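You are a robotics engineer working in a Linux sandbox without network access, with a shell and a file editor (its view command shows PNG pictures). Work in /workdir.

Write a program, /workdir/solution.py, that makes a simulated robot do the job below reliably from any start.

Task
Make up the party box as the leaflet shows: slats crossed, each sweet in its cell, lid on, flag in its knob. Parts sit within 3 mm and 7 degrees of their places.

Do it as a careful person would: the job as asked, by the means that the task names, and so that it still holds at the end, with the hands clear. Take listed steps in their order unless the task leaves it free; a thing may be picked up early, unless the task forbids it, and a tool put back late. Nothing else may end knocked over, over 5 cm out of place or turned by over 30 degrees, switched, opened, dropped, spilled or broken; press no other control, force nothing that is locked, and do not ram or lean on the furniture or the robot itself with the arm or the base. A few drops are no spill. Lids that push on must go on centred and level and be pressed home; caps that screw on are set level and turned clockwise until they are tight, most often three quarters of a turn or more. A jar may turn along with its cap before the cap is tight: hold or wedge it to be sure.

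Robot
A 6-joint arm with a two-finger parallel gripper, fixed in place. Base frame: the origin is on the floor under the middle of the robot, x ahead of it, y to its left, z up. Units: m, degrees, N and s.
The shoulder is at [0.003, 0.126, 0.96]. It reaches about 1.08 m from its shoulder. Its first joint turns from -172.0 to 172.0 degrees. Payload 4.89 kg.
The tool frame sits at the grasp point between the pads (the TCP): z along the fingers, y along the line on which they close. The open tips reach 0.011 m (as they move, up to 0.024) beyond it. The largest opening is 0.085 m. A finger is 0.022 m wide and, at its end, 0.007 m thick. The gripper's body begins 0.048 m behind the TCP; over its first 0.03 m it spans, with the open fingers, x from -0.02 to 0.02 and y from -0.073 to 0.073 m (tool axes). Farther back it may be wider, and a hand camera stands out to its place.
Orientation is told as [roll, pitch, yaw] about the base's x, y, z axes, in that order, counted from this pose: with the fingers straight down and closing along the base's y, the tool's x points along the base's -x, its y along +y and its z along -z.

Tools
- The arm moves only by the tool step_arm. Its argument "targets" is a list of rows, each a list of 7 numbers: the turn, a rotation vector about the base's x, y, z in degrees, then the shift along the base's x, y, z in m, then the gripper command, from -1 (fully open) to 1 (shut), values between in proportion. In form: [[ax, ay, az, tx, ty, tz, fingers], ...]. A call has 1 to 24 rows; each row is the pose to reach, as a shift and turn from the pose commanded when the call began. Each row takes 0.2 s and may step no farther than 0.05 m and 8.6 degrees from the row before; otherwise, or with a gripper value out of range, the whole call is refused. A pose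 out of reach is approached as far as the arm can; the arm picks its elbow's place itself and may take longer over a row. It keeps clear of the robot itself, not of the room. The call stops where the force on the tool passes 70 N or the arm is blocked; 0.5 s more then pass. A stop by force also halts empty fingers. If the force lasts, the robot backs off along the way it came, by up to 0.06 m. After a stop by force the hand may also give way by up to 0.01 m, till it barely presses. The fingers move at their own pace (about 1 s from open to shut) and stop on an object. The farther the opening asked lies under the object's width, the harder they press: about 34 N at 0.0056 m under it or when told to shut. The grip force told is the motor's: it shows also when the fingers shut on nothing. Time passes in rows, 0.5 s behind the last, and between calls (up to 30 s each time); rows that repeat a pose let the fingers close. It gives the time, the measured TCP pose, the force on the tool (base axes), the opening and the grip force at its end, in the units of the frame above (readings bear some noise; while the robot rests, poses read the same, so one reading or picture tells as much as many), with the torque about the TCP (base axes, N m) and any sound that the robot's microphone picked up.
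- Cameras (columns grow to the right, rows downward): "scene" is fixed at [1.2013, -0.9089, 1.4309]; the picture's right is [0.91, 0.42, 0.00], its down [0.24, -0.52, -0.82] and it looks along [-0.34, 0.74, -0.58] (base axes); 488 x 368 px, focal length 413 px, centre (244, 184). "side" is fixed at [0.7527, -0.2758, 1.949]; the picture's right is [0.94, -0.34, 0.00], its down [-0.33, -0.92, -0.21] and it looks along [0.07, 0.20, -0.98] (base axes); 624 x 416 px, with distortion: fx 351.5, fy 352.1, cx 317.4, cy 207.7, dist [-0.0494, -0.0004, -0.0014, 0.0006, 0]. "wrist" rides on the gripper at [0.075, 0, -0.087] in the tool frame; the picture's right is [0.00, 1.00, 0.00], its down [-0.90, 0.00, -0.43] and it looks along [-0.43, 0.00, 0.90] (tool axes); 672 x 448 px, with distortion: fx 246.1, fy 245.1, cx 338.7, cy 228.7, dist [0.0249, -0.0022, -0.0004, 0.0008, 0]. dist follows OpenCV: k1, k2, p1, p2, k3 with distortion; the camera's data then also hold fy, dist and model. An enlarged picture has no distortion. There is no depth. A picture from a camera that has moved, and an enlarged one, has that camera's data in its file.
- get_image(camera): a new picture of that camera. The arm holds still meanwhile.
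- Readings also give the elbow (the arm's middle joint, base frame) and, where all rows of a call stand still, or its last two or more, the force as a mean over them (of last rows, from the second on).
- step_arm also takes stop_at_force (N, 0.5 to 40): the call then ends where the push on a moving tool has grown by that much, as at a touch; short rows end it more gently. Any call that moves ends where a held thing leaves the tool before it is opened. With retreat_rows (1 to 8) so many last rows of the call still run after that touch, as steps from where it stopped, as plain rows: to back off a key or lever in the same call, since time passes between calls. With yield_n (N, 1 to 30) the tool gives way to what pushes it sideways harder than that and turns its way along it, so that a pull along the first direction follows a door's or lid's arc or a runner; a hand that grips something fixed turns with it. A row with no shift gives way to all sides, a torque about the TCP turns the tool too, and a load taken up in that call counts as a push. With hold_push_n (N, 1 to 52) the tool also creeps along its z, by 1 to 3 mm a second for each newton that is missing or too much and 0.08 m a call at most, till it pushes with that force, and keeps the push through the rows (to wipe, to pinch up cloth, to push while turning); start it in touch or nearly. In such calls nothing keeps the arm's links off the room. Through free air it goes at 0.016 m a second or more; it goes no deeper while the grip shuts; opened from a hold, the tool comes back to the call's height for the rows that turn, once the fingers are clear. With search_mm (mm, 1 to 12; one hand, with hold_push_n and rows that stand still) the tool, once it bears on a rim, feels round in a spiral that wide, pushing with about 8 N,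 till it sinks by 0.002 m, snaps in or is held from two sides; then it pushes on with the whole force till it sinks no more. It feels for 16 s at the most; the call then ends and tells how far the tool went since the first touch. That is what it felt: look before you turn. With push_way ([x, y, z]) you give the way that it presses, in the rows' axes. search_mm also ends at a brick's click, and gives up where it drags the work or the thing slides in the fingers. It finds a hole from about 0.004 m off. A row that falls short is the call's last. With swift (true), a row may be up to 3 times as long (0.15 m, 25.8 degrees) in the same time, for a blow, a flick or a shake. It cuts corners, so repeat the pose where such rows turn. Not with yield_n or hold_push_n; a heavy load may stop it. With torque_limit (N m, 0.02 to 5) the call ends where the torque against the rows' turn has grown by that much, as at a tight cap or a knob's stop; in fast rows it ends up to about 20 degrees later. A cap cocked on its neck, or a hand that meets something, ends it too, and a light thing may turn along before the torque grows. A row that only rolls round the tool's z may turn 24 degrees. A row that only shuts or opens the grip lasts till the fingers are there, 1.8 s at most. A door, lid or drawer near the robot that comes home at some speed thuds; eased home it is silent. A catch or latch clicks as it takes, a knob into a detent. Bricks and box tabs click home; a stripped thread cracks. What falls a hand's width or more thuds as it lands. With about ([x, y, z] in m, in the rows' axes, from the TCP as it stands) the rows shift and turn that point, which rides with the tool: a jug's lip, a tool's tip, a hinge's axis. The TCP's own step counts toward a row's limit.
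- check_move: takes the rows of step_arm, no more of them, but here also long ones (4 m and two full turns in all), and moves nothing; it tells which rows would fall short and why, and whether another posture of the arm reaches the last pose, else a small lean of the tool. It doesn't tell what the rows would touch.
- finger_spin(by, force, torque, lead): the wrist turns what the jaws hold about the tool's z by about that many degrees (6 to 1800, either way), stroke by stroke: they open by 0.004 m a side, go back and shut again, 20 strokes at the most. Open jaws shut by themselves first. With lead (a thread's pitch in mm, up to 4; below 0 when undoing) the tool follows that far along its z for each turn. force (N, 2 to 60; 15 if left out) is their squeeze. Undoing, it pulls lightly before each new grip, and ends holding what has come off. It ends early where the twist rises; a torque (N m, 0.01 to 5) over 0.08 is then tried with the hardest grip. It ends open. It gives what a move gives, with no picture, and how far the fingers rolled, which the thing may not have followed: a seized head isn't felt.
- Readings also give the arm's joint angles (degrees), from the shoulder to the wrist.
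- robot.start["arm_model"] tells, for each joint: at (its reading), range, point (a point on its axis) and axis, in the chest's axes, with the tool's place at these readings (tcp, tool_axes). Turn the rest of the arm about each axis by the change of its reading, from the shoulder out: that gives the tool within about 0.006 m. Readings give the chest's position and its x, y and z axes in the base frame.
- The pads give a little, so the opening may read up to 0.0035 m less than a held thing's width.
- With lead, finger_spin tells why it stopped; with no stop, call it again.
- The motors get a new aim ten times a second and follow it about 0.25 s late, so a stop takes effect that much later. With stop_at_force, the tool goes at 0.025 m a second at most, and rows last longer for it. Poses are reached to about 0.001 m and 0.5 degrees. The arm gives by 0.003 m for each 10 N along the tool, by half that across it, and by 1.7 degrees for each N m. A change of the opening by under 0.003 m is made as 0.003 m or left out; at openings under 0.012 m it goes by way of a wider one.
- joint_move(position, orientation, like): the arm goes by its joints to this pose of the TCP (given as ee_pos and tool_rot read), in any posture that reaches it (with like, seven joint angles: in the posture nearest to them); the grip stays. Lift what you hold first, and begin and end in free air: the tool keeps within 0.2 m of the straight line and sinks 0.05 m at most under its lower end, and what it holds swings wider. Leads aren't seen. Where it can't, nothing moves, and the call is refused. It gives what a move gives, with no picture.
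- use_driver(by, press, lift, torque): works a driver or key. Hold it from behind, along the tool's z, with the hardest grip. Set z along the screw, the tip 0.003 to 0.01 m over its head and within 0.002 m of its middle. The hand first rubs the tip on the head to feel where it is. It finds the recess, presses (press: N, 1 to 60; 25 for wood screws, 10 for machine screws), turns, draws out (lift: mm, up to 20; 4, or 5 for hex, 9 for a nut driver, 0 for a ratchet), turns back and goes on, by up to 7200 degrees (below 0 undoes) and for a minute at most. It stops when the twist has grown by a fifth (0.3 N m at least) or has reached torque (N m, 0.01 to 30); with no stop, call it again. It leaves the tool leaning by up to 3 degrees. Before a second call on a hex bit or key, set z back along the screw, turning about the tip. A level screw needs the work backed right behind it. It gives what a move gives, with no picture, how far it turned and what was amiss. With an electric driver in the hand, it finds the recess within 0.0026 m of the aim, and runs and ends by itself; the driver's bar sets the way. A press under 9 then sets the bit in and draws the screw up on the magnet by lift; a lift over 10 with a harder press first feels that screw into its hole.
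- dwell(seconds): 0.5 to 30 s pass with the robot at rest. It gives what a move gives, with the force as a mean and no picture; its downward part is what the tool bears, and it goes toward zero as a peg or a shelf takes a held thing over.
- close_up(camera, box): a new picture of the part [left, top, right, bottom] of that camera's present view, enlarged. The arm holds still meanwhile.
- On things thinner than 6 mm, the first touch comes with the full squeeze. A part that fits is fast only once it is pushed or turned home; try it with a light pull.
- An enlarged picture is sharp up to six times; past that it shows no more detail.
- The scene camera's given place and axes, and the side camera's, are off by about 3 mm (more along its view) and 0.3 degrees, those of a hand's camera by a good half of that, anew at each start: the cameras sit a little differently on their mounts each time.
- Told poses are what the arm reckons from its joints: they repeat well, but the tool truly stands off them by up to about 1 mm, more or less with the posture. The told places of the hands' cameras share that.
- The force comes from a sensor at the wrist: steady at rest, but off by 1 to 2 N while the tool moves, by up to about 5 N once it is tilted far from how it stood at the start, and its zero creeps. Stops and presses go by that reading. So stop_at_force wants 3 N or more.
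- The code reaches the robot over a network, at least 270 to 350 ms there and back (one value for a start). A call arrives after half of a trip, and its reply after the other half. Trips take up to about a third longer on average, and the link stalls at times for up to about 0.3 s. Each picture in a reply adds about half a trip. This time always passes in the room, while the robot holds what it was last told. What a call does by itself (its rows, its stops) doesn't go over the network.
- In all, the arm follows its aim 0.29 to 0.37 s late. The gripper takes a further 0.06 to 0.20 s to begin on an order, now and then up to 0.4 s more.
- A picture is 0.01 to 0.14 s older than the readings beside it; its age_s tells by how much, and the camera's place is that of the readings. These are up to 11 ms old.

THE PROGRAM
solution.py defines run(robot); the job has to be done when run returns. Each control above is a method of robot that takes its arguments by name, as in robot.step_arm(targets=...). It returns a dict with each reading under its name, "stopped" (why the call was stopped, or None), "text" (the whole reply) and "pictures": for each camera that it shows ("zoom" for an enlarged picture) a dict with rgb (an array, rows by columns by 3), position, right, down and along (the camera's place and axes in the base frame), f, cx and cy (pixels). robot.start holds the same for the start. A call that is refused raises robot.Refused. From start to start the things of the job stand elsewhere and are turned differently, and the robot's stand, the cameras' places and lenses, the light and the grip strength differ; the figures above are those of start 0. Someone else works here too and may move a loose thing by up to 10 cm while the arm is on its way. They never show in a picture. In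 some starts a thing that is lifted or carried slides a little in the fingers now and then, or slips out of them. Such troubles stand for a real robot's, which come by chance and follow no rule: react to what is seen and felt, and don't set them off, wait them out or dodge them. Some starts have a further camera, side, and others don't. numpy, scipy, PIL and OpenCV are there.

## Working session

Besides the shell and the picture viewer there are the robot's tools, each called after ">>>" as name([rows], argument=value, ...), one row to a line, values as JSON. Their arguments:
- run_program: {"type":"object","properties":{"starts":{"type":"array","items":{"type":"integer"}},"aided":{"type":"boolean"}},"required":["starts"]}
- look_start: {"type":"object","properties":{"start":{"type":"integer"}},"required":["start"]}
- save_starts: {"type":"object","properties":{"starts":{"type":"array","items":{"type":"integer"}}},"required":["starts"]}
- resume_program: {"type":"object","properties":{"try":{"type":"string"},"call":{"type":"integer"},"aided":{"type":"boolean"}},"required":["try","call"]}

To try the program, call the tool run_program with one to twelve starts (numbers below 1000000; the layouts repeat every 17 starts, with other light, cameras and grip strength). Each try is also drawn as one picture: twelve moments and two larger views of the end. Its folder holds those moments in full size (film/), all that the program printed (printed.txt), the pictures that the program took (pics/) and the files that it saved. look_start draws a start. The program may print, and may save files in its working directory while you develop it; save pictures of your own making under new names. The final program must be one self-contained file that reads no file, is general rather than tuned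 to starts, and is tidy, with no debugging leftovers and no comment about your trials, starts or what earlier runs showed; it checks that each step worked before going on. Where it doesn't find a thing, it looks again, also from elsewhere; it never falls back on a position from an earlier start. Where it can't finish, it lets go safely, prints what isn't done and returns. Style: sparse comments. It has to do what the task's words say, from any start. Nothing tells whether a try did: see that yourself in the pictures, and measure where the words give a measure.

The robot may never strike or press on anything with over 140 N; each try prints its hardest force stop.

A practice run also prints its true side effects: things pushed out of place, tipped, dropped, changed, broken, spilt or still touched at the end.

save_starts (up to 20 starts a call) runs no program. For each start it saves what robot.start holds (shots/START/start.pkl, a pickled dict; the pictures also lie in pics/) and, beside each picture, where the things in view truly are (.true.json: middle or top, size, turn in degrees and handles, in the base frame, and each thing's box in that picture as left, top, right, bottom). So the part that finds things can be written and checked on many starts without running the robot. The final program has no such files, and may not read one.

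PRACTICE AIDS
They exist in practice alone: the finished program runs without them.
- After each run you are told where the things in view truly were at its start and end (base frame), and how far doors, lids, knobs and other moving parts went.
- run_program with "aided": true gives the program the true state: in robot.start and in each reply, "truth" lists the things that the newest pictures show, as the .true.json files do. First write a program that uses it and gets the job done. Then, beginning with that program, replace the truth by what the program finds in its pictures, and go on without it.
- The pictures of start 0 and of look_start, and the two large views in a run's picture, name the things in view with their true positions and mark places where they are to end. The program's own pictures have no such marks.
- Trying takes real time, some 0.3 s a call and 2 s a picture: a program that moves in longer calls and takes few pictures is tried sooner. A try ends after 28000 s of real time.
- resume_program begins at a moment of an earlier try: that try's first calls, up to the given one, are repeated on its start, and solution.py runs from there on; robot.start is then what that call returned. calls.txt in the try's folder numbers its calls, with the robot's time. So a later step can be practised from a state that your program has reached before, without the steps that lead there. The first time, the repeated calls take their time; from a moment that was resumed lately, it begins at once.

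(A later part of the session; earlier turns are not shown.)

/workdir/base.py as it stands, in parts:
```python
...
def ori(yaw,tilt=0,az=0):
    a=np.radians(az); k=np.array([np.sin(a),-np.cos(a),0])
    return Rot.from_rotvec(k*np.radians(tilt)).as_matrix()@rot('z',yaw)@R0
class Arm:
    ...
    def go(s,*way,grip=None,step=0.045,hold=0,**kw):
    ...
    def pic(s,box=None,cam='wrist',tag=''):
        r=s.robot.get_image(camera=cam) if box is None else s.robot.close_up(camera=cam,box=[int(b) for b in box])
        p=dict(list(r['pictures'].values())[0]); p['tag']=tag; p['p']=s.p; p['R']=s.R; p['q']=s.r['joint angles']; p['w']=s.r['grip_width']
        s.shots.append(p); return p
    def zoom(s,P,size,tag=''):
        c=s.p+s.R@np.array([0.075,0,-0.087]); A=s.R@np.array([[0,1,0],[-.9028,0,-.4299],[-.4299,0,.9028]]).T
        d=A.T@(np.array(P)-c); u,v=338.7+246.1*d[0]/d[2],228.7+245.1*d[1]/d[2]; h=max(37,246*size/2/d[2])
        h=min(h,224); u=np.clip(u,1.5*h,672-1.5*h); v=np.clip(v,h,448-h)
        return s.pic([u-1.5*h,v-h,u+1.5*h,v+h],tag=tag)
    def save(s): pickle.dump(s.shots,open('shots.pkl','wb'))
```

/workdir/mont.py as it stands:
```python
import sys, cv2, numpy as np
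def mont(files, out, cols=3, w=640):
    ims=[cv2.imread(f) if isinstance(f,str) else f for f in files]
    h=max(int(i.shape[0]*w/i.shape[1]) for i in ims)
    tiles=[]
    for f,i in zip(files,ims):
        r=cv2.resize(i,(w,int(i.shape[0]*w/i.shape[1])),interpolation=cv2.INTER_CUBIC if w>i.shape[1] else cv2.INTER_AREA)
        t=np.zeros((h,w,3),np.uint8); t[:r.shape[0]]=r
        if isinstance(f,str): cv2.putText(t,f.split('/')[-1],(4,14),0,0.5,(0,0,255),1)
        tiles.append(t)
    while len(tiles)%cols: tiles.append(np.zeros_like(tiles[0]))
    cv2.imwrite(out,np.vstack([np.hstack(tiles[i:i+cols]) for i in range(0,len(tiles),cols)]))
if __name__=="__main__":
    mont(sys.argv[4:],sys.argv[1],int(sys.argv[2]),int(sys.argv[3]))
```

View /workdir/v/a.png

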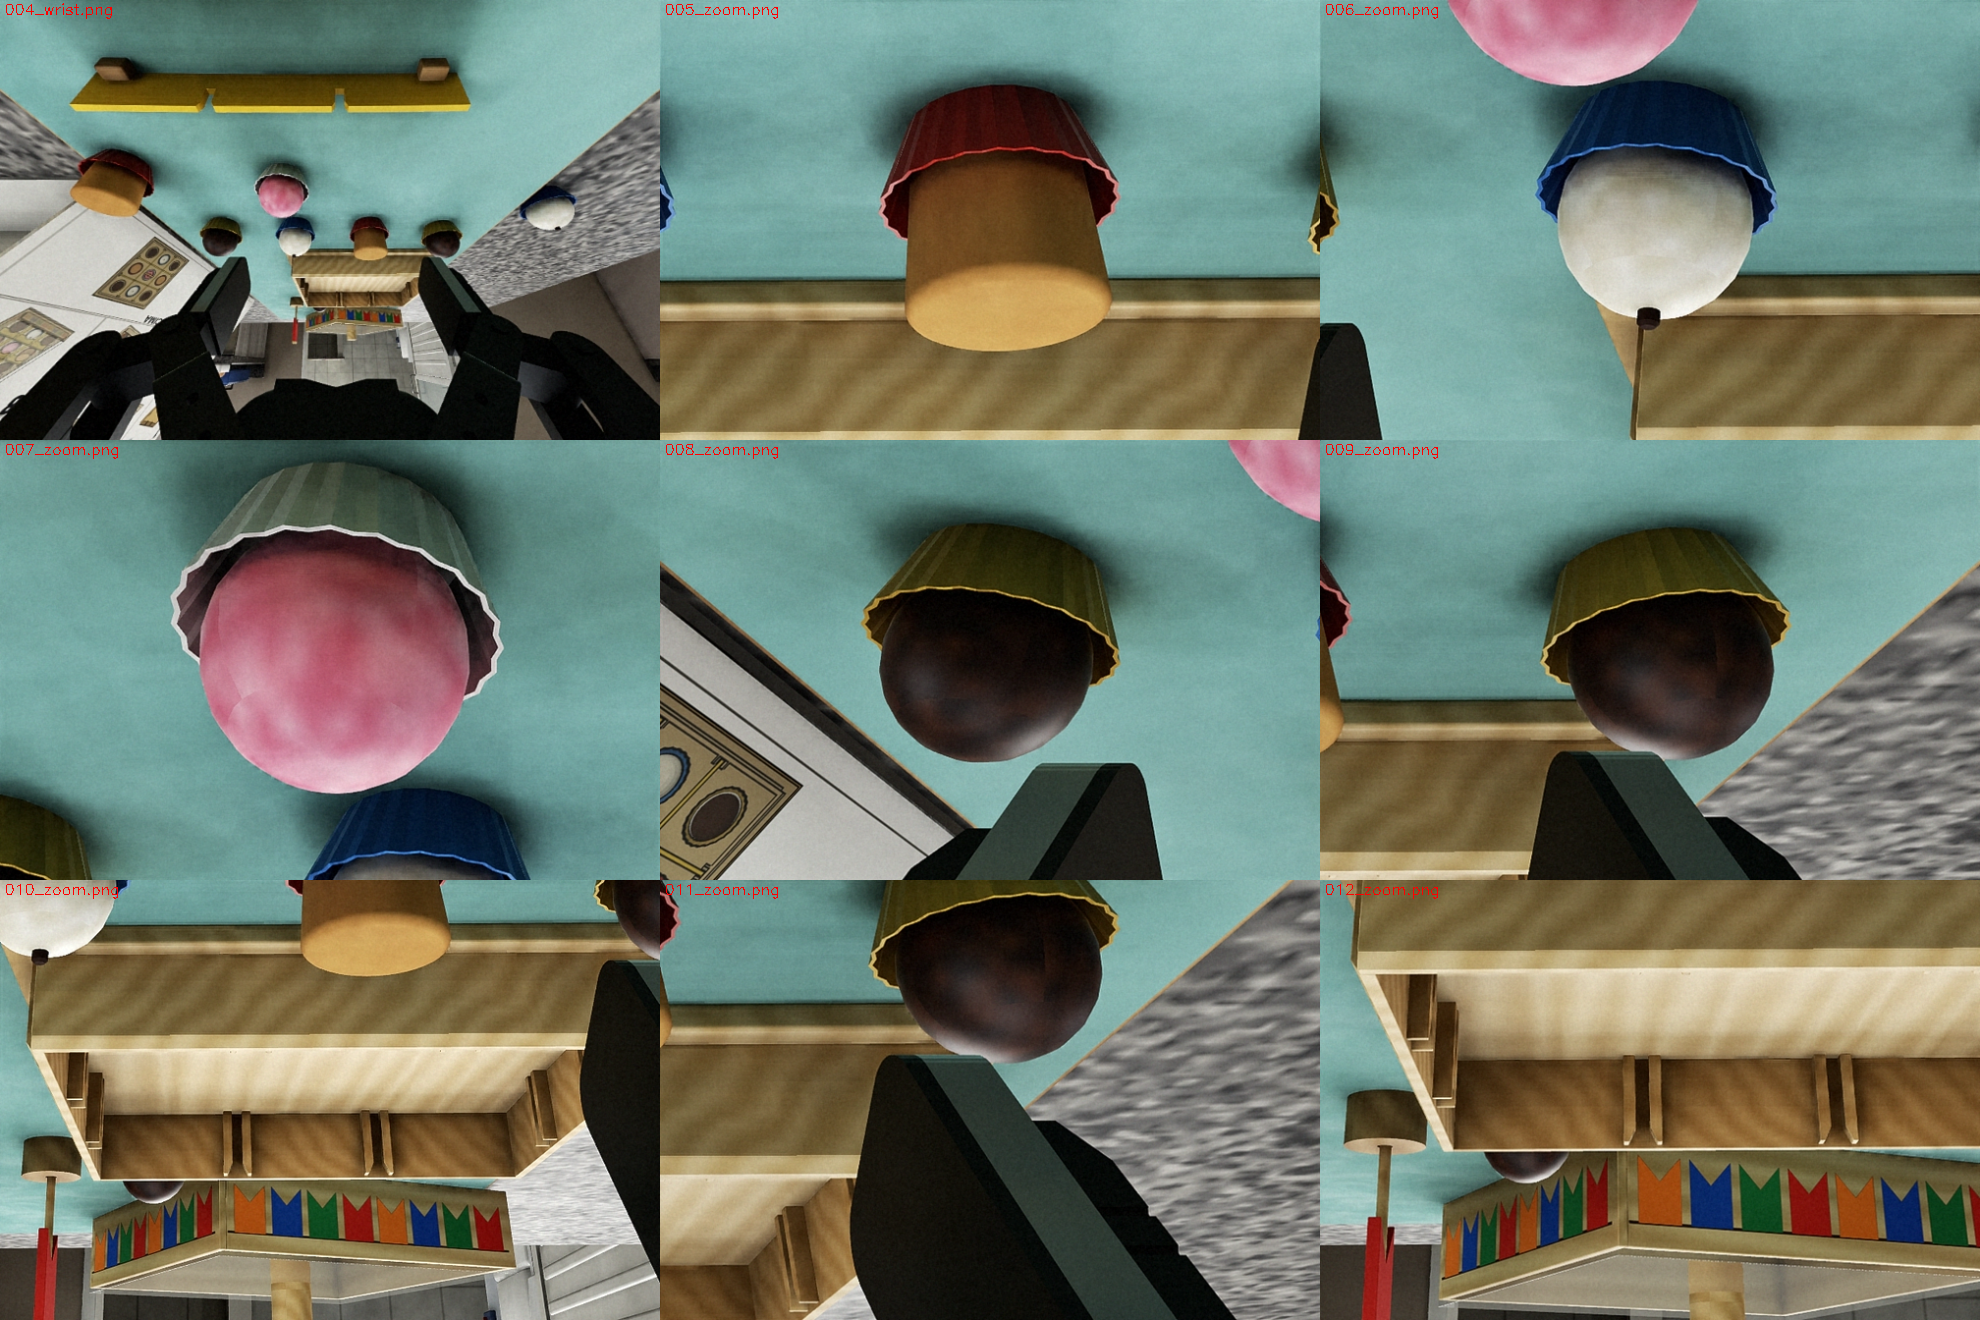

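View /workdir/v/b.png

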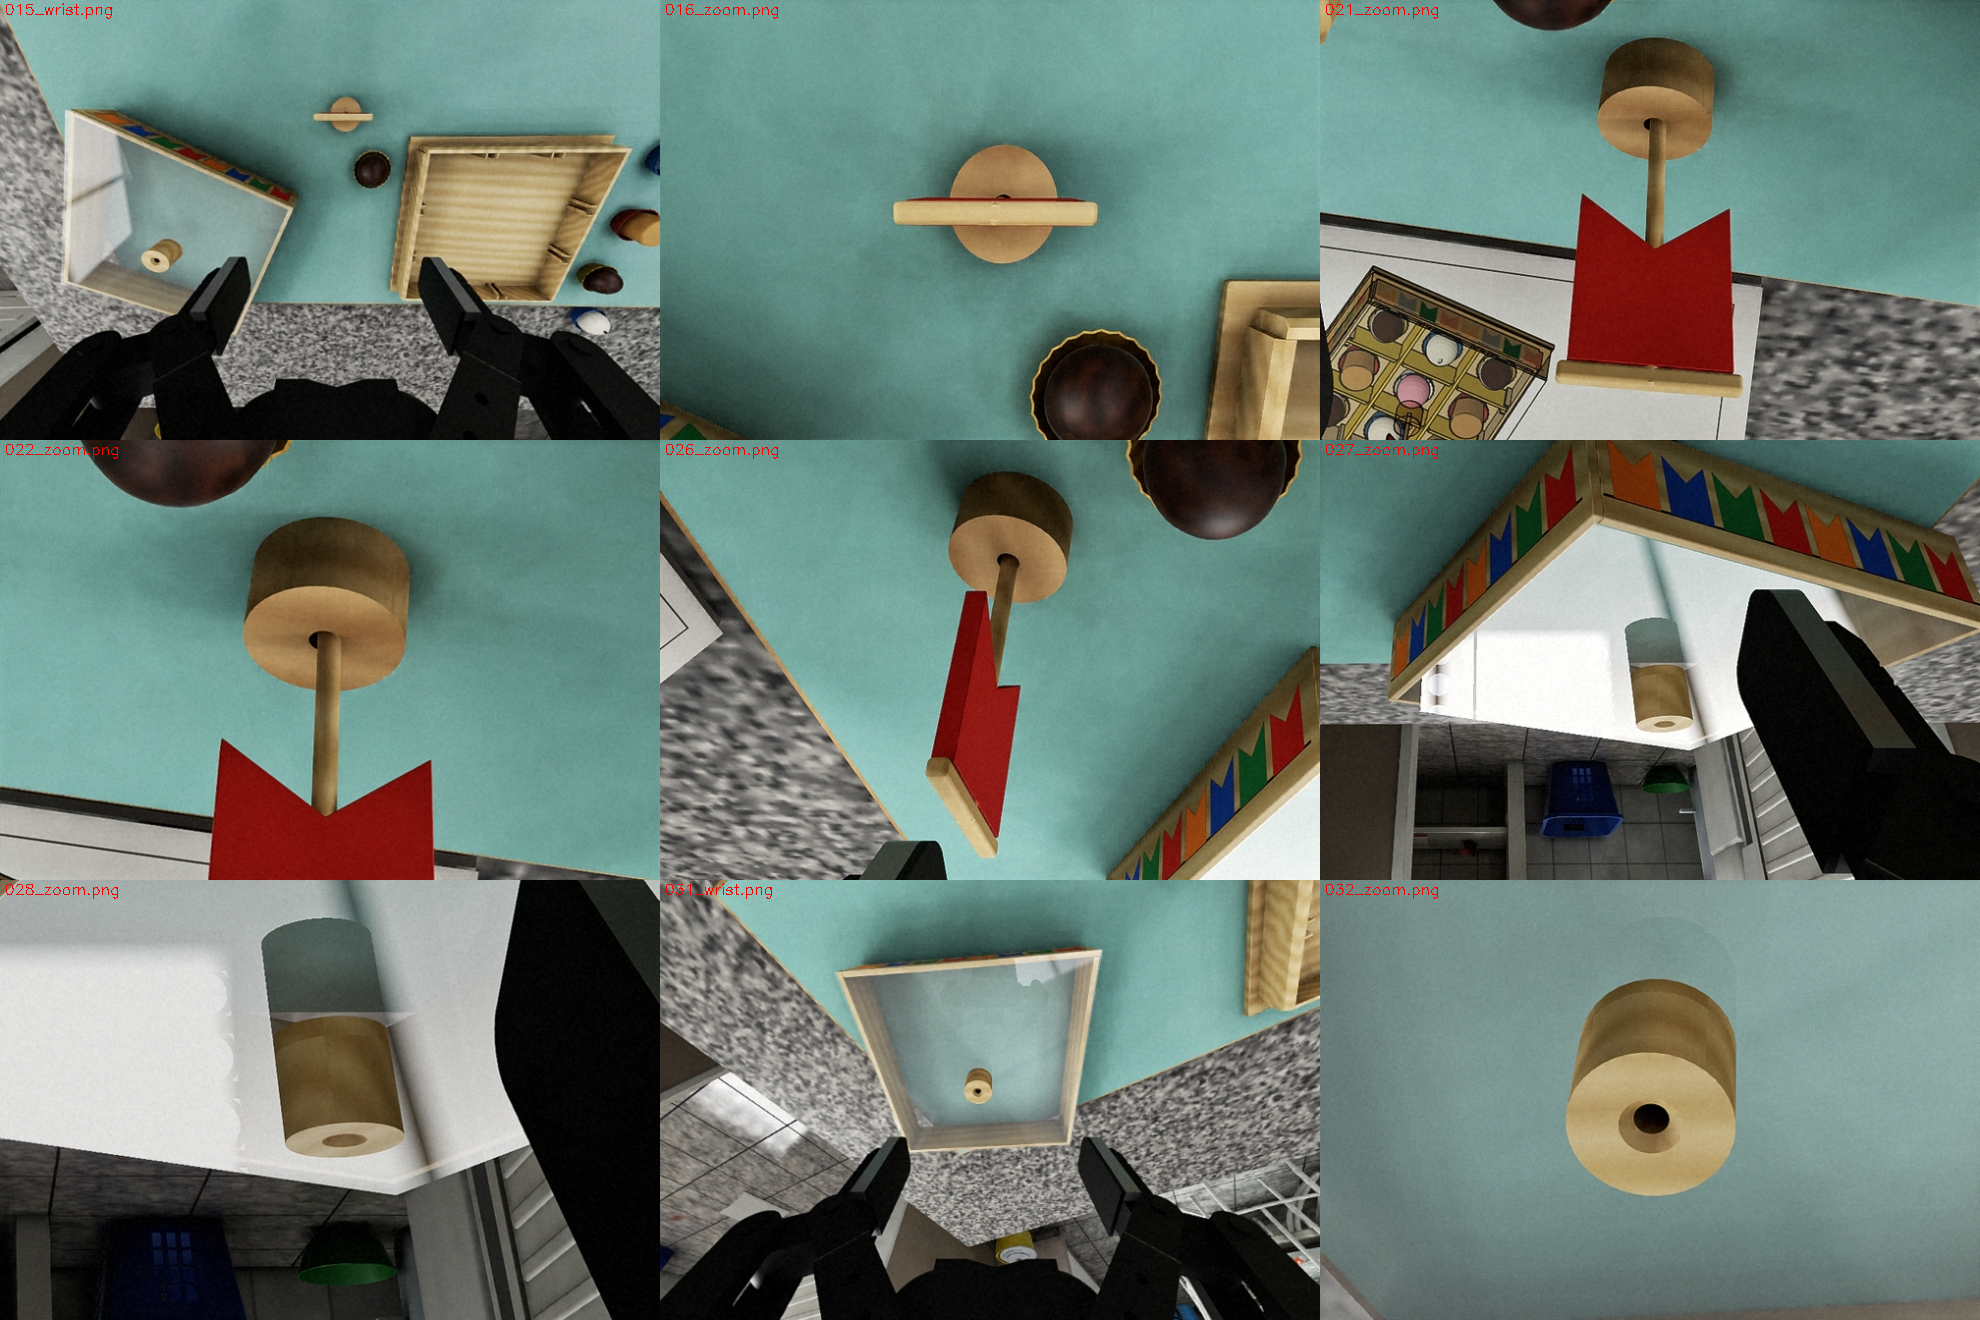

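View /workdir/v/c.png

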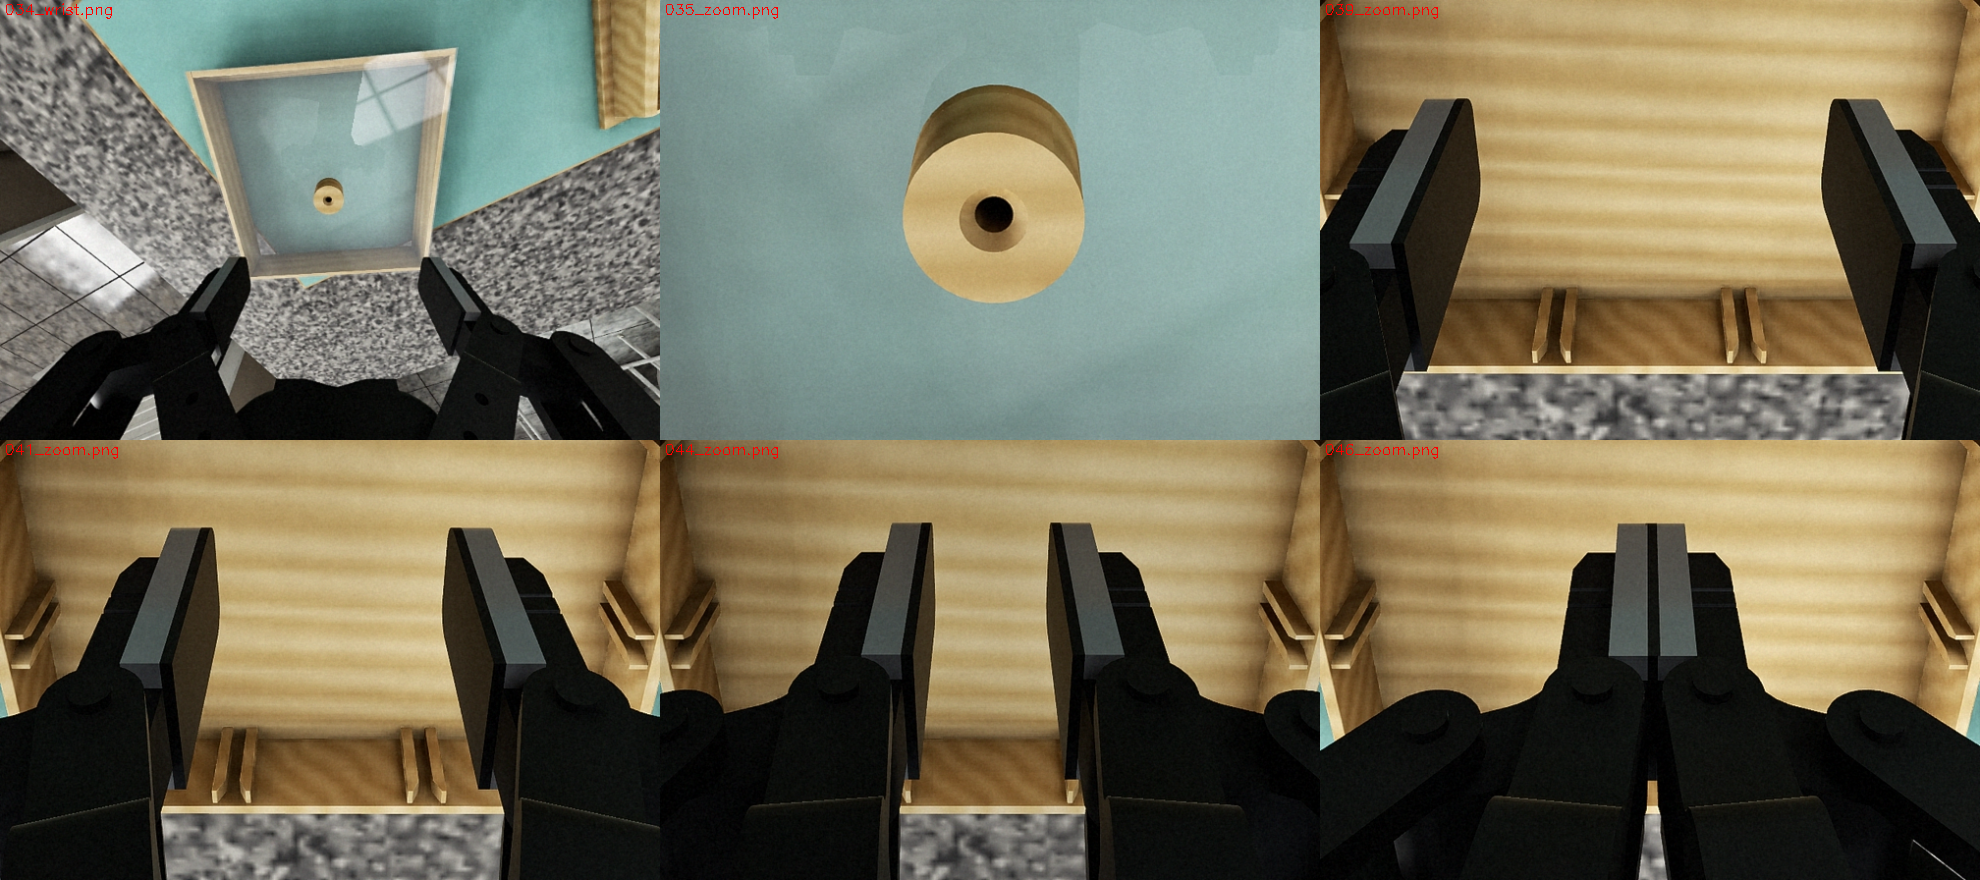

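```bash
cd /workdir; tail -16 runs/005_start3/calls.txt; python3 -c "
import pickle,numpy as np
from scipy.spatial.transform import Rotation as Rot
np.set_printoptions(precision=4,suppress=True,linewidth=200)
for s in pickle.load(open('runs/005_start3/shots.pkl','rb'))[-9:]: print(s['tag'],s['p'],s['q'],s['R'].T@(s['position']-s['p']), s['age_s'])
"; ls runs/005_start3/film
```

```text
24 33.1 s close_up
25 37.0 s step_arm
26 37.3 s get_image
27 37.9 s close_up
28 39.7 s step_arm
29 40.1 s get_image
30 40.7 s close_up
31 43.7 s step_arm
32 45.3 s step_arm
33 45.6 s close_up
34 47.4 s step_arm
35 47.8 s close_up
36 49.5 s step_arm
37 49.9 s close_up
38 51.7 s step_arm
39 52.0 s close_up
knob [ 0.7599 -0.2694  0.8698] [-22.8, 41.4, 0.0, 83.0, 137.3, 117.2, 64.0] [ 0.0758 -0.0008 -0.088 ] 0.021
lid [ 0.8198 -0.4403  0.9207] [-39.3, 53.4, 0.0, 47.1, 110.5, 88.5, -9.1] [ 0.0762  0.0009 -0.0874] 0.045
knob [ 0.8198 -0.4403  0.9207] [-39.3, 53.4, 0.0, 47.1, 110.5, 88.5, -9.1] [ 0.0764  0.001  -0.0872] 0.04
lid [ 0.8414 -0.4636  0.9092] [-39.2, 72.8, 0.0, 7.9, 82.1, 89.7, -9.2] [ 0.0765  0.0004 -0.0926] 0.049
knob [ 0.8414 -0.4636  0.9092] [-39.2, 72.8, 0.0, 7.9, 82.1, 89.7, -9.2] [ 0.0768  0.0005 -0.093 ] 0.02
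fingers [ 0.7998 -0.1302  0.8495] [-20.2, 43.1, 0.0, 74.0, 117.1, 90.1, -20.1] [ 0.0759  0.0014 -0.0878] 0.025
fingers [ 0.7998 -0.1302  0.8495] [-20.2, 43.1, 0.0, 74.0, 117.1, 90.1, -20.1] [ 0.0759  0.0014 -0.0878] 0.048
fingers [ 0.7998 -0.1302  0.8495] [-20.2, 43.1, 0.0, 74.0, 117.1, 90.1, -20.1] [ 0.0759  0.0014 -0.0878] 0.047
fingers [ 0.7998 -0.1302  0.8495] [-20.2, 43.1, 0.0, 74.0, 117.1, 90.1, -20.1] [ 0.0759  0.0014 -0.0878] 0.039
00_0s.png
01_7s.png
02_7s.png
03_16s.png
04_22s.png
05_30s.png
06_30s.png
07_37s.png
08_44s.png
09_50s.png
10_50s.png
11_52s.png
```

View /workdir/runs/005_start3/film.png

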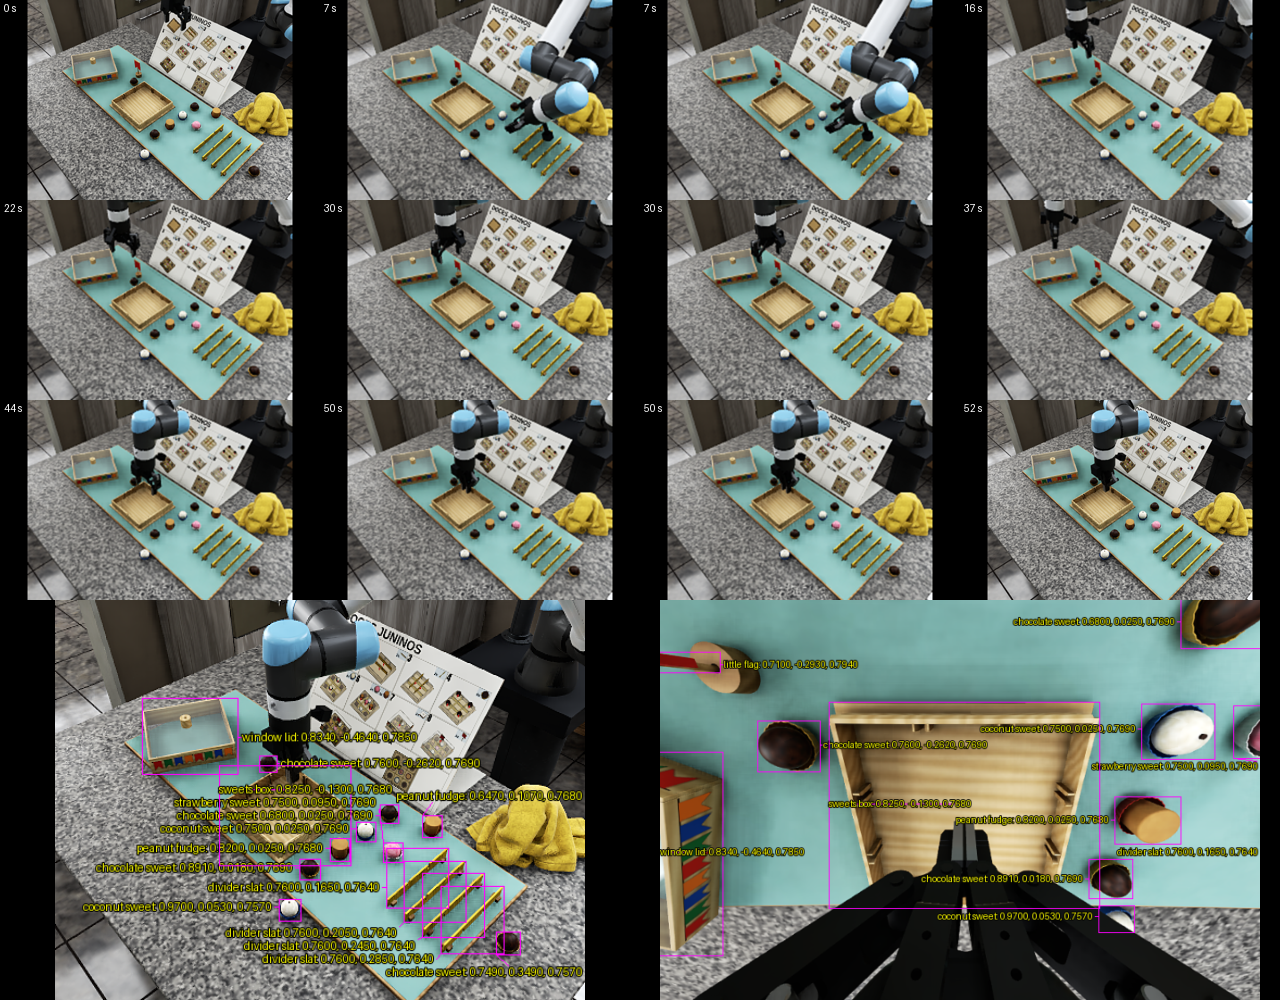

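```bash
cd /workdir; python3 -c "
import pickle,numpy as np,cv2
from mont import mont
from scipy.spatial.transform import Rotation as Rot
np.set_printoptions(precision=4,suppress=True,linewidth=200)
ims=[]
for i in range(17):
    s=pickle.load(open(f'shots/{i}/start.pkl','rb')); w=s['pictures']['wrist']
    R=np.array(s['arm_model']['tool_axes']).T
    R=Rot.from_euler('xyz',s['tool_rot'],degrees=True).as_matrix()@np.diag([-1.,1,-1])
    print(i,R.T@(w['position']-s['ee_pos']),R.T@w['right'],R.T@w['along'],w['f'],w['fy'],w['cx'],w['cy'],w['dist'],s['grip_width'])
    im=w['rgb'][250:330,180:270,::-1]; im=(255*(im/255.)**0.6).astype(np.uint8)
    im=cv2.resize(im,None,fx=4,fy=4,interpolation=cv2.INTER_CUBIC); cv2.line(im,(0,50),(360,50),(0,0,255)); cv2.line(im,(290,0),(290,320),(0,0,255)); ims.append(im)
mont(ims,'v/a.png',6,330)
"
```

```text
0 [ 0.0746 -0.0011 -0.0878] [-0.0003  1.     -0.0019] [-0.4315  0.0016  0.902 ] 246.1 245.1 338.7 228.7 [ 0.0249 -0.0022 -0.0004  0.0008  0.    ] 0.0851
1 [ 0.0754  0.0012 -0.0878] [ 0.0008  1.     -0.0005] [-0.4319  0.0008  0.9019] 246.1 245.1 338.7 228.7 [ 0.0249 -0.0022 -0.0004  0.0008  0.    ] 0.0853
2 [ 0.0749  0.0017 -0.0876] [ 0.0001  1.     -0.0001] [-0.4302  0.      0.9027] 246.1 245.1 338.7 228.7 [ 0.0249 -0.0022 -0.0004  0.0008  0.    ] 0.0853
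3 [ 0.076   0.0009 -0.0878] [-0.0007  1.     -0.001 ] [-0.4295  0.0006  0.9031] 246.1 245.1 338.7 228.7 [ 0.0249 -0.0022 -0.0004  0.0008  0.    ] 0.0852
4 [ 0.0751 -0.0015 -0.0878] [-0.0011  1.      0.0007] [-0.4322 -0.0011  0.9018] 246.1 245.1 338.7 228.7 [ 0.0249 -0.0022 -0.0004  0.0008  0.    ] 0.0852
5 [ 0.075  -0.0018 -0.0877] [0.0011 1.     0.0001] [-0.4312  0.0005  0.9023] 246.1 245.1 338.7 228.7 [ 0.0249 -0.0022 -0.0004  0.0008  0.    ] 0.0851
6 [ 0.0768 -0.     -0.0877] [-0.0009  1.     -0.0003] [-0.4304 -0.0002  0.9027] 246.1 245.1 338.7 228.7 [ 0.0249 -0.0022 -0.0004  0.0008  0.    ] 0.085
7 [ 0.0749 -0.0013 -0.0878] [-0.0005  1.     -0.0001] [-0.4302 -0.0002  0.9028] 246.1 245.1 338.7 228.7 [ 0.0249 -0.0022 -0.0004  0.0008  0.    ] 0.0852
8 [ 0.0763 -0.0007 -0.0879] [-0.0006  1.     -0.0006] [-0.4304  0.0003  0.9027] 246.1 245.1 338.7 228.7 [ 0.0249 -0.0022 -0.0004  0.0008  0.    ] 0.0851
9 [ 0.0758  0.0011 -0.0877] [-0.0005  1.      0.001 ] [-0.4302 -0.0012  0.9028] 246.1 245.1 338.7 228.7 [ 0.0249 -0.0022 -0.0004  0.0008  0.    ] 0.0852
10 [ 0.0763 -0.0006 -0.0882] [-0.0012  1.     -0.0001] [-0.4307 -0.0004  0.9024] 246.1 245.1 338.7 228.7 [ 0.0249 -0.0022 -0.0004  0.0008  0.    ] 0.0852
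11 [ 0.0747 -0.0012 -0.0878] [0.001  1.     0.0004] [-0.4304  0.      0.9026] 246.1 245.1 338.7 228.7 [ 0.0249 -0.0022 -0.0004  0.0008  0.    ] 0.0853
12 [ 0.0759  0.0011 -0.0879] [ 0.0006  1.     -0.002 ] [-0.4292  0.0021  0.9032] 246.1 245.1 338.7 228.7 [ 0.0249 -0.0022 -0.0004  0.0008  0.    ] 0.0851
13 [ 0.0737 -0.0007 -0.0876] [0.0006 1.     0.0001] [-0.4293  0.0001  0.9031] 246.1 245.1 338.7 228.7 [ 0.0249 -0.0022 -0.0004  0.0008  0.    ] 0.0853
14 [ 0.0762  0.     -0.0877] [-0.0006  1.     -0.0004] [-0.4297  0.0001  0.9029] 246.1 245.1 338.7 228.7 [ 0.0249 -0.0022 -0.0004  0.0008  0.    ] 0.0851
15 [ 0.0762  0.0002 -0.0875] [-0.0001  1.     -0.0018] [-0.4302  0.0015  0.9027] 246.1 245.1 338.7 228.7 [ 0.0249 -0.0022 -0.0004  0.0008  0.    ] 0.0851
16 [ 0.0743 -0.0012 -0.088 ] [-0.0012  1.     -0.0006] [-0.4309  0.      0.9024] 246.1 245.1 338.7 228.7 [ 0.0249 -0.0022 -0.0004  0.0008  0.    ] 0.0852
```

View /workdir/v/a.png

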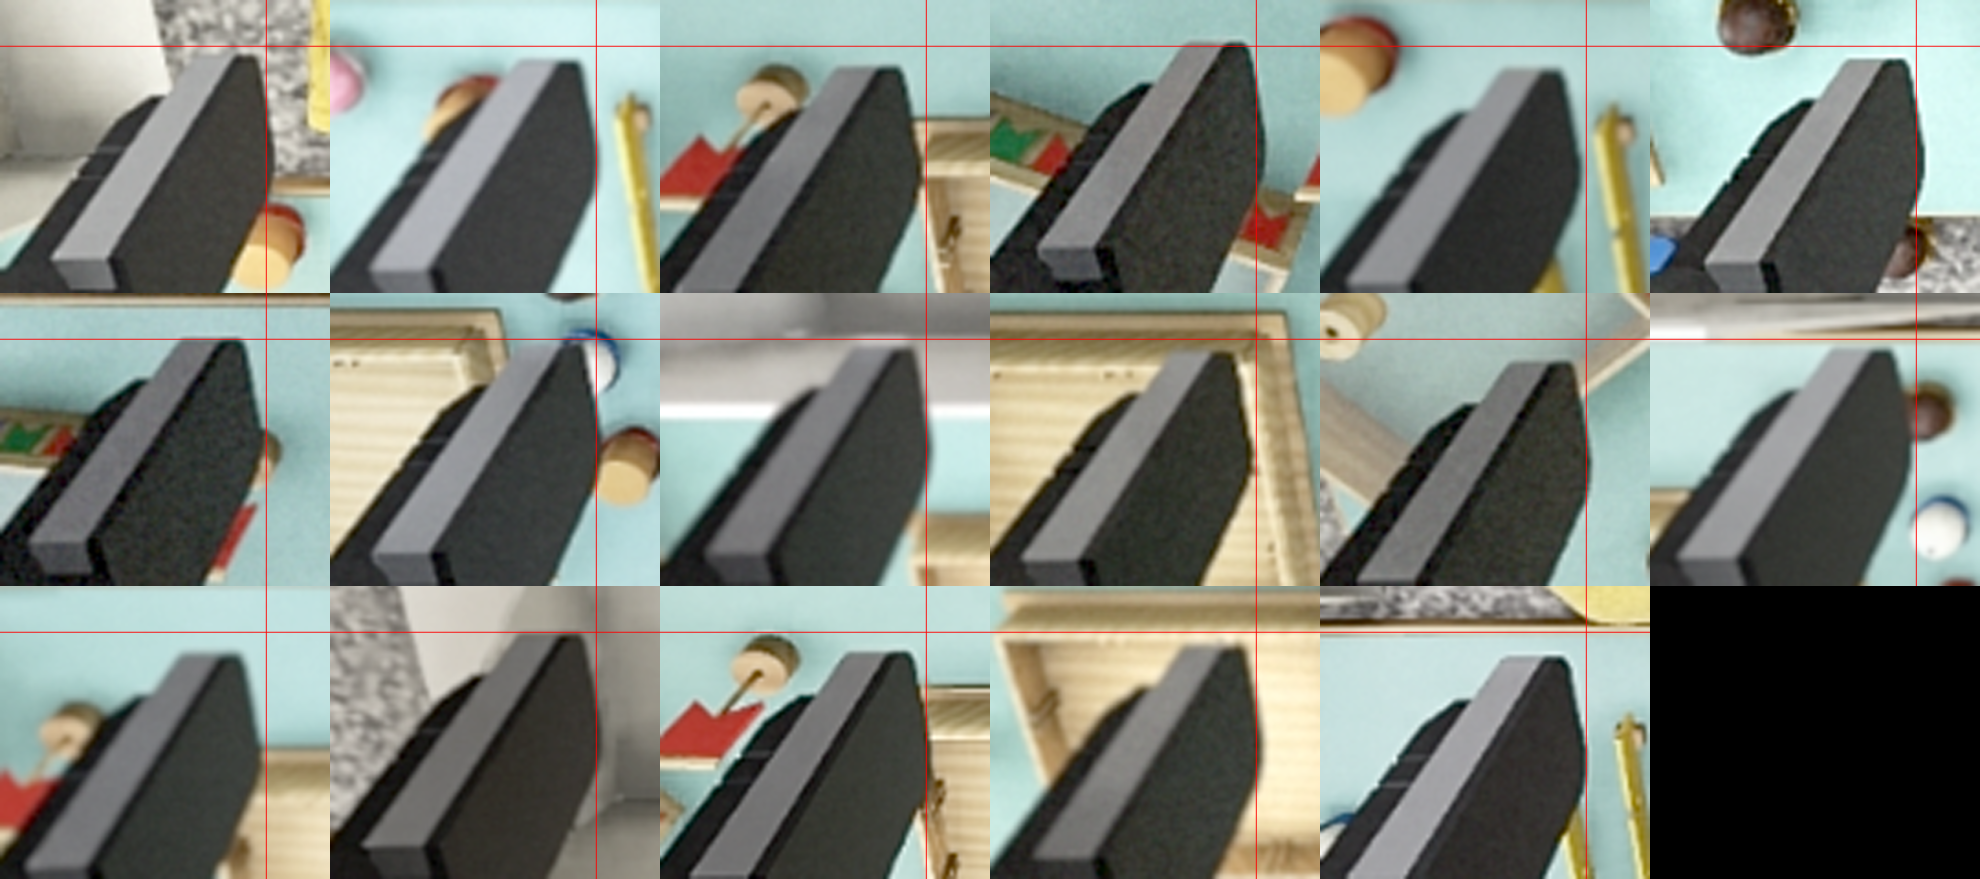

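```bash
cd /workdir; cat > e3.py <<'EOF'
def run(robot):
    A=Arm(robot)
    T=robot.start['truth']; T=T['things'] if isinstance(T,dict) else T
    sl=min(t['centre'] for t in T if 'slat' in t['name']); B=np.array([sl[0]+0.065,sl[1]-0.295,0.775])
    A.go(([A.p[0],A.p[1],1.12],None))
    for dy in (0.3,0,-0.3):
        A.go(([B[0]-0.06-(0.08 if dy<0 else 0),B[1]+dy,1.08],ori(0,10,0))); A.pic(tag='over')
        if dy==0: A.pic([138,0,538,267],tag='over2')
    A.go(([B[0]-0.05,B[1],1.0],ori(0)),([B[0]-0.02,B[1],0.85],ori(0)))
    A.pic([180,240,300,320+20],tag='fl'); A.pic([378,240,498,340],tag='fr'); A.pic([180,190,498,402],tag='fb')
    for yaw,z in ((0,0.91),(90,0.91),(-90,0.91),(-90,0.86),(-170,0.91),(0,0.86)):
        A.go(([B[0]-0.02,B[1],z],ori(yaw))); A.zoom(B,0.25,'box')
    A.go(([B[0]-0.06,B[1],0.88],ori(0,20,0))); A.zoom(B,0.25,'box')
    A.go(([B[0]-0.03,B[1]+0.04,0.88],ori(-90,20,-90))); A.zoom(B,0.25,'box')
    A.go(([B[0]-0.03,B[1]-0.04,0.88],ori(0,20,90))); A.zoom(B,0.25,'box')
    for t in A.robot.get_image(camera='wrist')['truth']:
        if 'box' in t['name']: print(t)
    A.save()
EOF
cat base.py e3.py > solution.py
```

```text
(no output)
```

>>> run_program(starts=[0,3,5,10], aided=true)

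```text
start 0: the program ran to its end; ended at 55 s after 33 calls; force stops 0; side effects: none; picture: runs/006_start0/film.png
truly, at the start (base frame, m): divider slat middle [0.76, 0.165, 0.764], turned 180.0 degrees; divider slat middle [0.76, 0.205, 0.764], turned 180.0 degrees; divider slat middle [0.76, 0.245, 0.764], turned 180.0 degrees; divider slat middle [0.76, 0.285, 0.764], turned 180.0 degrees; chocolate sweet middle [0.996, -0.081, 0.756], turned -71.0 degrees; chocolate sweet middle [0.668, -0.059, 0.769], turned 89.0 degrees; chocolate sweet middle [0.833, 0.082, 0.769], turned -92.0 degrees; chocolate sweet middle [0.889, -0.318, 0.769], turned -67.0 degrees; coconut sweet middle [0.905, 0.088, 0.769], turned -165.0 degrees; coconut sweet middle [0.682, 0.006, 0.769], turned -168.0 degrees; peanut fudge middle [0.754, 0.017, 0.768], turned 59.0 degrees; peanut fudge middle [0.641, 0.125, 0.768], turned -5.0 degrees; strawberry sweet middle [0.767, 0.08, 0.769], turned -91.0 degrees; window lid middle [0.764, -0.491, 0.785], turned 87.0 degrees; little flag middle [0.71, -0.293, 0.794], turned 90.0 degrees; yellow t-shirt middle [0.512, 0.246, 0.772], its own corners (two of the hem, then the upper outer ends) [[0.591, 0.25, 0.741], [0.519, 0.242, 0.741], [0.463, 0.344, 0.741], [0.567, 0.169, 0.741]], the middle of its top edge [0.428, 0.269, 0.745], 20% lying open
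truly, at the end (base frame, m): divider slat middle [0.76, 0.165, 0.764], turned 180.0 degrees; divider slat middle [0.76, 0.205, 0.764], turned 180.0 degrees; divider slat middle [0.76, 0.245, 0.764], turned 180.0 degrees; divider slat middle [0.76, 0.285, 0.764], turned 180.0 degrees; chocolate sweet middle [0.996, -0.081, 0.756], turned -71.0 degrees; chocolate sweet middle [0.668, -0.059, 0.769], turned 89.0 degrees; chocolate sweet middle [0.833, 0.082, 0.769], turned -92.0 degrees; chocolate sweet middle [0.889, -0.318, 0.769], turned -67.0 degrees; coconut sweet middle [0.905, 0.088, 0.769], turned -165.0 degrees; coconut sweet middle [0.682, 0.006, 0.769], turned -168.0 degrees; peanut fudge middle [0.754, 0.017, 0.768], turned 59.0 degrees; peanut fudge middle [0.641, 0.125, 0.768], turned -5.0 degrees; strawberry sweet middle [0.767, 0.08, 0.769], turned -91.0 degrees; window lid middle [0.764, -0.491, 0.785], turned 87.0 degrees; little flag middle [0.71, -0.293, 0.794], turned 90.0 degrees; sweets box middle [0.825, -0.13, 0.768], turned 90.0 degrees
{'name': 'sweets box', 'centre': [0.825, -0.13, 0.768], 'size': [0.192, 0.192, 0.032], 'yaw': 90.0, 'tilt': 0, 'foot_top_z': [0.752, 0.784]}

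start 3: the program crashed; ended at 28 s after 18 calls; force stops 0; side effects: none; picture: runs/006_start3/film.png
truly, at the start (base frame, m): divider slat middle [0.76, 0.165, 0.764], turned 180.0 degrees; divider slat middle [0.76, 0.205, 0.764], turned 180.0 degrees; divider slat middle [0.76, 0.245, 0.764], turned 180.0 degrees; divider slat middle [0.76, 0.285, 0.764], turned 180.0 degrees; chocolate sweet middle [0.76, -0.262, 0.769], turned -98.0 degrees; chocolate sweet middle [0.749, 0.349, 0.757], turned 173.0 degrees; chocolate sweet middle [0.68, 0.025, 0.769], turned 90.0 degrees; chocolate sweet middle [0.891, 0.018, 0.769], turned -48.0 degrees; coconut sweet middle [0.97, 0.053, 0.757], turned 156.0 degrees; coconut sweet middle [0.75, 0.025, 0.769], turned 90.0 degrees; peanut fudge middle [0.82, 0.025, 0.768], turned 90.0 degrees; peanut fudge middle [0.647, 0.107, 0.768], turned 126.0 degrees; strawberry sweet middle [0.75, 0.095, 0.769], turned 90.0 degrees; window lid middle [0.834, -0.464, 0.785], turned 64.0 degrees; little flag middle [0.71, -0.293, 0.794], turned 90.0 degrees; sweets leaflet middle [0.51, -0.13, 0.873], turned 90.0 degrees
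truly, at the end (base frame, m): divider slat middle [0.76, 0.165, 0.764], turned 180.0 degrees; divider slat middle [0.76, 0.205, 0.764], turned 180.0 degrees; divider slat middle [0.76, 0.245, 0.764], turned 180.0 degrees; divider slat middle [0.76, 0.285, 0.764], turned 180.0 degrees; chocolate sweet middle [0.76, -0.262, 0.769], turned -98.0 degrees; chocolate sweet middle [0.749, 0.349, 0.757], turned 173.0 degrees; chocolate sweet middle [0.68, 0.025, 0.769], turned 90.0 degrees; chocolate sweet middle [0.891, 0.018, 0.769], turned -48.0 degrees; coconut sweet middle [0.97, 0.053, 0.757], turned 156.0 degrees; coconut sweet middle [0.75, 0.025, 0.769], turned 90.0 degrees; peanut fudge middle [0.82, 0.025, 0.768], turned 90.0 degrees; peanut fudge middle [0.647, 0.107, 0.768], turned 126.0 degrees; strawberry sweet middle [0.75, 0.095, 0.769], turned 90.0 degrees; window lid middle [0.834, -0.464, 0.785], turned 64.0 degrees; little flag middle [0.71, -0.293, 0.794], turned 90.0 degrees; sweets box middle [0.825, -0.13, 0.768], turned 90.0 degrees
Traceback (most recent call last):
  File "solution.py", line 51, in run
    A.go(([B[0]-0.02,B[1],z],ori(yaw))); A.zoom(B,0.25,'box')
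    ~~~~^^^^^^^^^^^^^^^^^^^^^^^^^^^^^^^
  File "solution.py", line 27, in go
    r=s.take(s.robot.step_arm(targets=[[float(x) for x in w] for w in rows],**kw))
             ~~~~~~~~~~~~~~~~^^^^^^^^^^^^^^^^^^^^^^^^^^^^^^^^^^^^^^^^^^^^^^^^^^^^
Refused: row 1 steps farther than a row can; nothing moved

start 5: the program crashed; ended at 24 s after 18 calls; force stops 0; side effects: none; picture: runs/006_start5/film.png
truly, at the start (base frame, m): divider slat middle [0.71, 0.065, 0.764], turned 180.0 degrees; divider slat middle [0.71, 0.105, 0.764], turned 180.0 degrees; divider slat middle [0.71, 0.145, 0.764], turned 180.0 degrees; divider slat middle [0.71, 0.185, 0.764], turned 180.0 degrees; chocolate sweet middle [0.918, -0.014, 0.757], turned -20.0 degrees; chocolate sweet middle [0.761, -0.055, 0.769], turned -63.0 degrees; chocolate sweet middle [0.678, -0.055, 0.769], turned 1.0 degrees; chocolate sweet middle [0.944, -0.27, 0.756], turned -58.0 degrees; coconut sweet middle [0.936, -0.152, 0.756], turned -147.0 degrees; coconut sweet middle [0.625, -0.154, 0.769], turned 163.0 degrees; peanut fudge middle [0.72, 0.006, 0.768], turned 2.0 degrees; peanut fudge middle [0.642, 0.026, 0.768], turned -92.0 degrees; strawberry sweet middle [0.705, 0.259, 0.757], turned -140.0 degrees; window lid middle [0.738, -0.585, 0.785], turned 2.0 degrees; little flag middle [0.66, -0.393, 0.794], turned 90.0 degrees; yellow t-shirt middle [0.462, 0.146, 0.772], its own corners (two of the hem, then the upper outer ends) [[0.541, 0.15, 0.741], [0.469, 0.142, 0.741], [0.413, 0.244, 0.741], [0.517, 0.069, 0.741]], the middle of its top edge [0.378, 0.169, 0.745], 20% lying open
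truly, at the end (base frame, m): divider slat middle [0.71, 0.065, 0.764], turned 180.0 degrees; divider slat middle [0.71, 0.105, 0.764], turned 180.0 degrees; divider slat middle [0.71, 0.145, 0.764], turned 180.0 degrees; divider slat middle [0.71, 0.185, 0.764], turned 180.0 degrees; chocolate sweet middle [0.918, -0.014, 0.757], turned -20.0 degrees; chocolate sweet middle [0.761, -0.055, 0.769], turned -63.0 degrees; chocolate sweet middle [0.678, -0.055, 0.769], turned 1.0 degrees; chocolate sweet middle [0.944, -0.27, 0.756], turned -58.0 degrees; coconut sweet middle [0.936, -0.152, 0.756], turned -147.0 degrees; coconut sweet middle [0.625, -0.154, 0.769], turned 163.0 degrees; peanut fudge middle [0.72, 0.006, 0.768], turned 2.0 degrees; peanut fudge middle [0.642, 0.026, 0.768], turned -92.0 degrees; strawberry sweet middle [0.705, 0.259, 0.757], turned -140.0 degrees; window lid middle [0.738, -0.585, 0.785], turned 2.0 degrees; little flag middle [0.66, -0.393, 0.794], turned 90.0 degrees; sweets box middle [0.775, -0.23, 0.768], turned 90.0 degrees
Traceback (most recent call last):
  File "solution.py", line 51, in run
    A.go(([B[0]-0.02,B[1],z],ori(yaw))); A.zoom(B,0.25,'box')
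    ~~~~^^^^^^^^^^^^^^^^^^^^^^^^^^^^^^^
  File "solution.py", line 27, in go
    r=s.take(s.robot.step_arm(targets=[[float(x) for x in w] for w in rows],**kw))
             ~~~~~~~~~~~~~~~~^^^^^^^^^^^^^^^^^^^^^^^^^^^^^^^^^^^^^^^^^^^^^^^^^^^^
Refused: row 1 steps farther than a row can; nothing moved

start 10: the program crashed; ended at 29 s after 18 calls; force stops 0; side effects: none; picture: runs/006_start10/film.png
truly, at the start (base frame, m): divider slat middle [0.71, 0.115, 0.764], turned -180.0 degrees; divider slat middle [0.71, 0.155, 0.764], turned -180.0 degrees; divider slat middle [0.71, 0.195, 0.764], turned -180.0 degrees; divider slat middle [0.71, 0.235, 0.764], turned -180.0 degrees; chocolate sweet middle [0.918, -0.167, 0.757], turned -135.0 degrees; chocolate sweet middle [0.588, -0.09, 0.769], turned 1.0 degrees; chocolate sweet middle [0.63, -0.025, 0.769], turned 90.0 degrees; chocolate sweet middle [0.84, -0.43, 0.769], turned -66.0 degrees; coconut sweet middle [0.918, -0.009, 0.757], turned 50.0 degrees; coconut sweet middle [0.616, 0.029, 0.769], turned 6.0 degrees; peanut fudge middle [0.723, -0.037, 0.768], turned 121.0 degrees; peanut fudge middle [0.698, 0.074, 0.768], turned -67.0 degrees; strawberry sweet middle [0.742, 0.288, 0.757], turned 59.0 degrees; window lid middle [0.654, -0.542, 0.785], turned 39.0 degrees; little flag middle [0.66, -0.342, 0.794], turned 90.0 degrees; sweets leaflet middle [0.459, -0.18, 0.873], turned 90.0 degrees
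truly, at the end (base frame, m): divider slat middle [0.71, 0.115, 0.764], turned -180.0 degrees; divider slat middle [0.71, 0.155, 0.764], turned -180.0 degrees; divider slat middle [0.71, 0.195, 0.764], turned -180.0 degrees; divider slat middle [0.71, 0.235, 0.764], turned -180.0 degrees; chocolate sweet middle [0.918, -0.167, 0.757], turned -135.0 degrees; chocolate sweet middle [0.588, -0.09, 0.769], turned 1.0 degrees; chocolate sweet middle [0.63, -0.025, 0.769], turned 90.0 degrees; chocolate sweet middle [0.84, -0.43, 0.769], turned -66.0 degrees; coconut sweet middle [0.918, -0.009, 0.757], turned 50.0 degrees; coconut sweet middle [0.616, 0.029, 0.769], turned 6.0 degrees; peanut fudge middle [0.723, -0.037, 0.768], turned 121.0 degrees; peanut fudge middle [0.698, 0.074, 0.768], turned -67.0 degrees; strawberry sweet middle [0.742, 0.288, 0.757], turned 59.0 degrees; window lid middle [0.654, -0.542, 0.785], turned 39.0 degrees; little flag middle [0.66, -0.342, 0.794], turned 90.0 degrees; sweets box middle [0.775, -0.18, 0.768], turned 90.0 degrees
Traceback (most recent call last):
  File "solution.py", line 51, in run
    A.go(([B[0]-0.02,B[1],z],ori(yaw))); A.zoom(B,0.25,'box')
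    ~~~~^^^^^^^^^^^^^^^^^^^^^^^^^^^^^^^
  File "solution.py", line 27, in go
    r=s.take(s.robot.step_arm(targets=[[float(x) for x in w] for w in rows],**kw))
             ~~~~~~~~~~~~~~~~^^^^^^^^^^^^^^^^^^^^^^^^^^^^^^^^^^^^^^^^^^^^^^^^^^^^
Refused: row 1 steps farther than a row can; nothing moved
```

```bash
cd /workdir; ls runs; d=$(ls -d runs/*start5 | tail -1); f=($(ls $d/pics/*.png | grep -v 000_)); python3 mont.py v/a.png 4 490 ${f[@]}
```

```text
002_start3
003_start3
004_start3
005_start3
006_start0
006_start10
006_start3
006_start5
```

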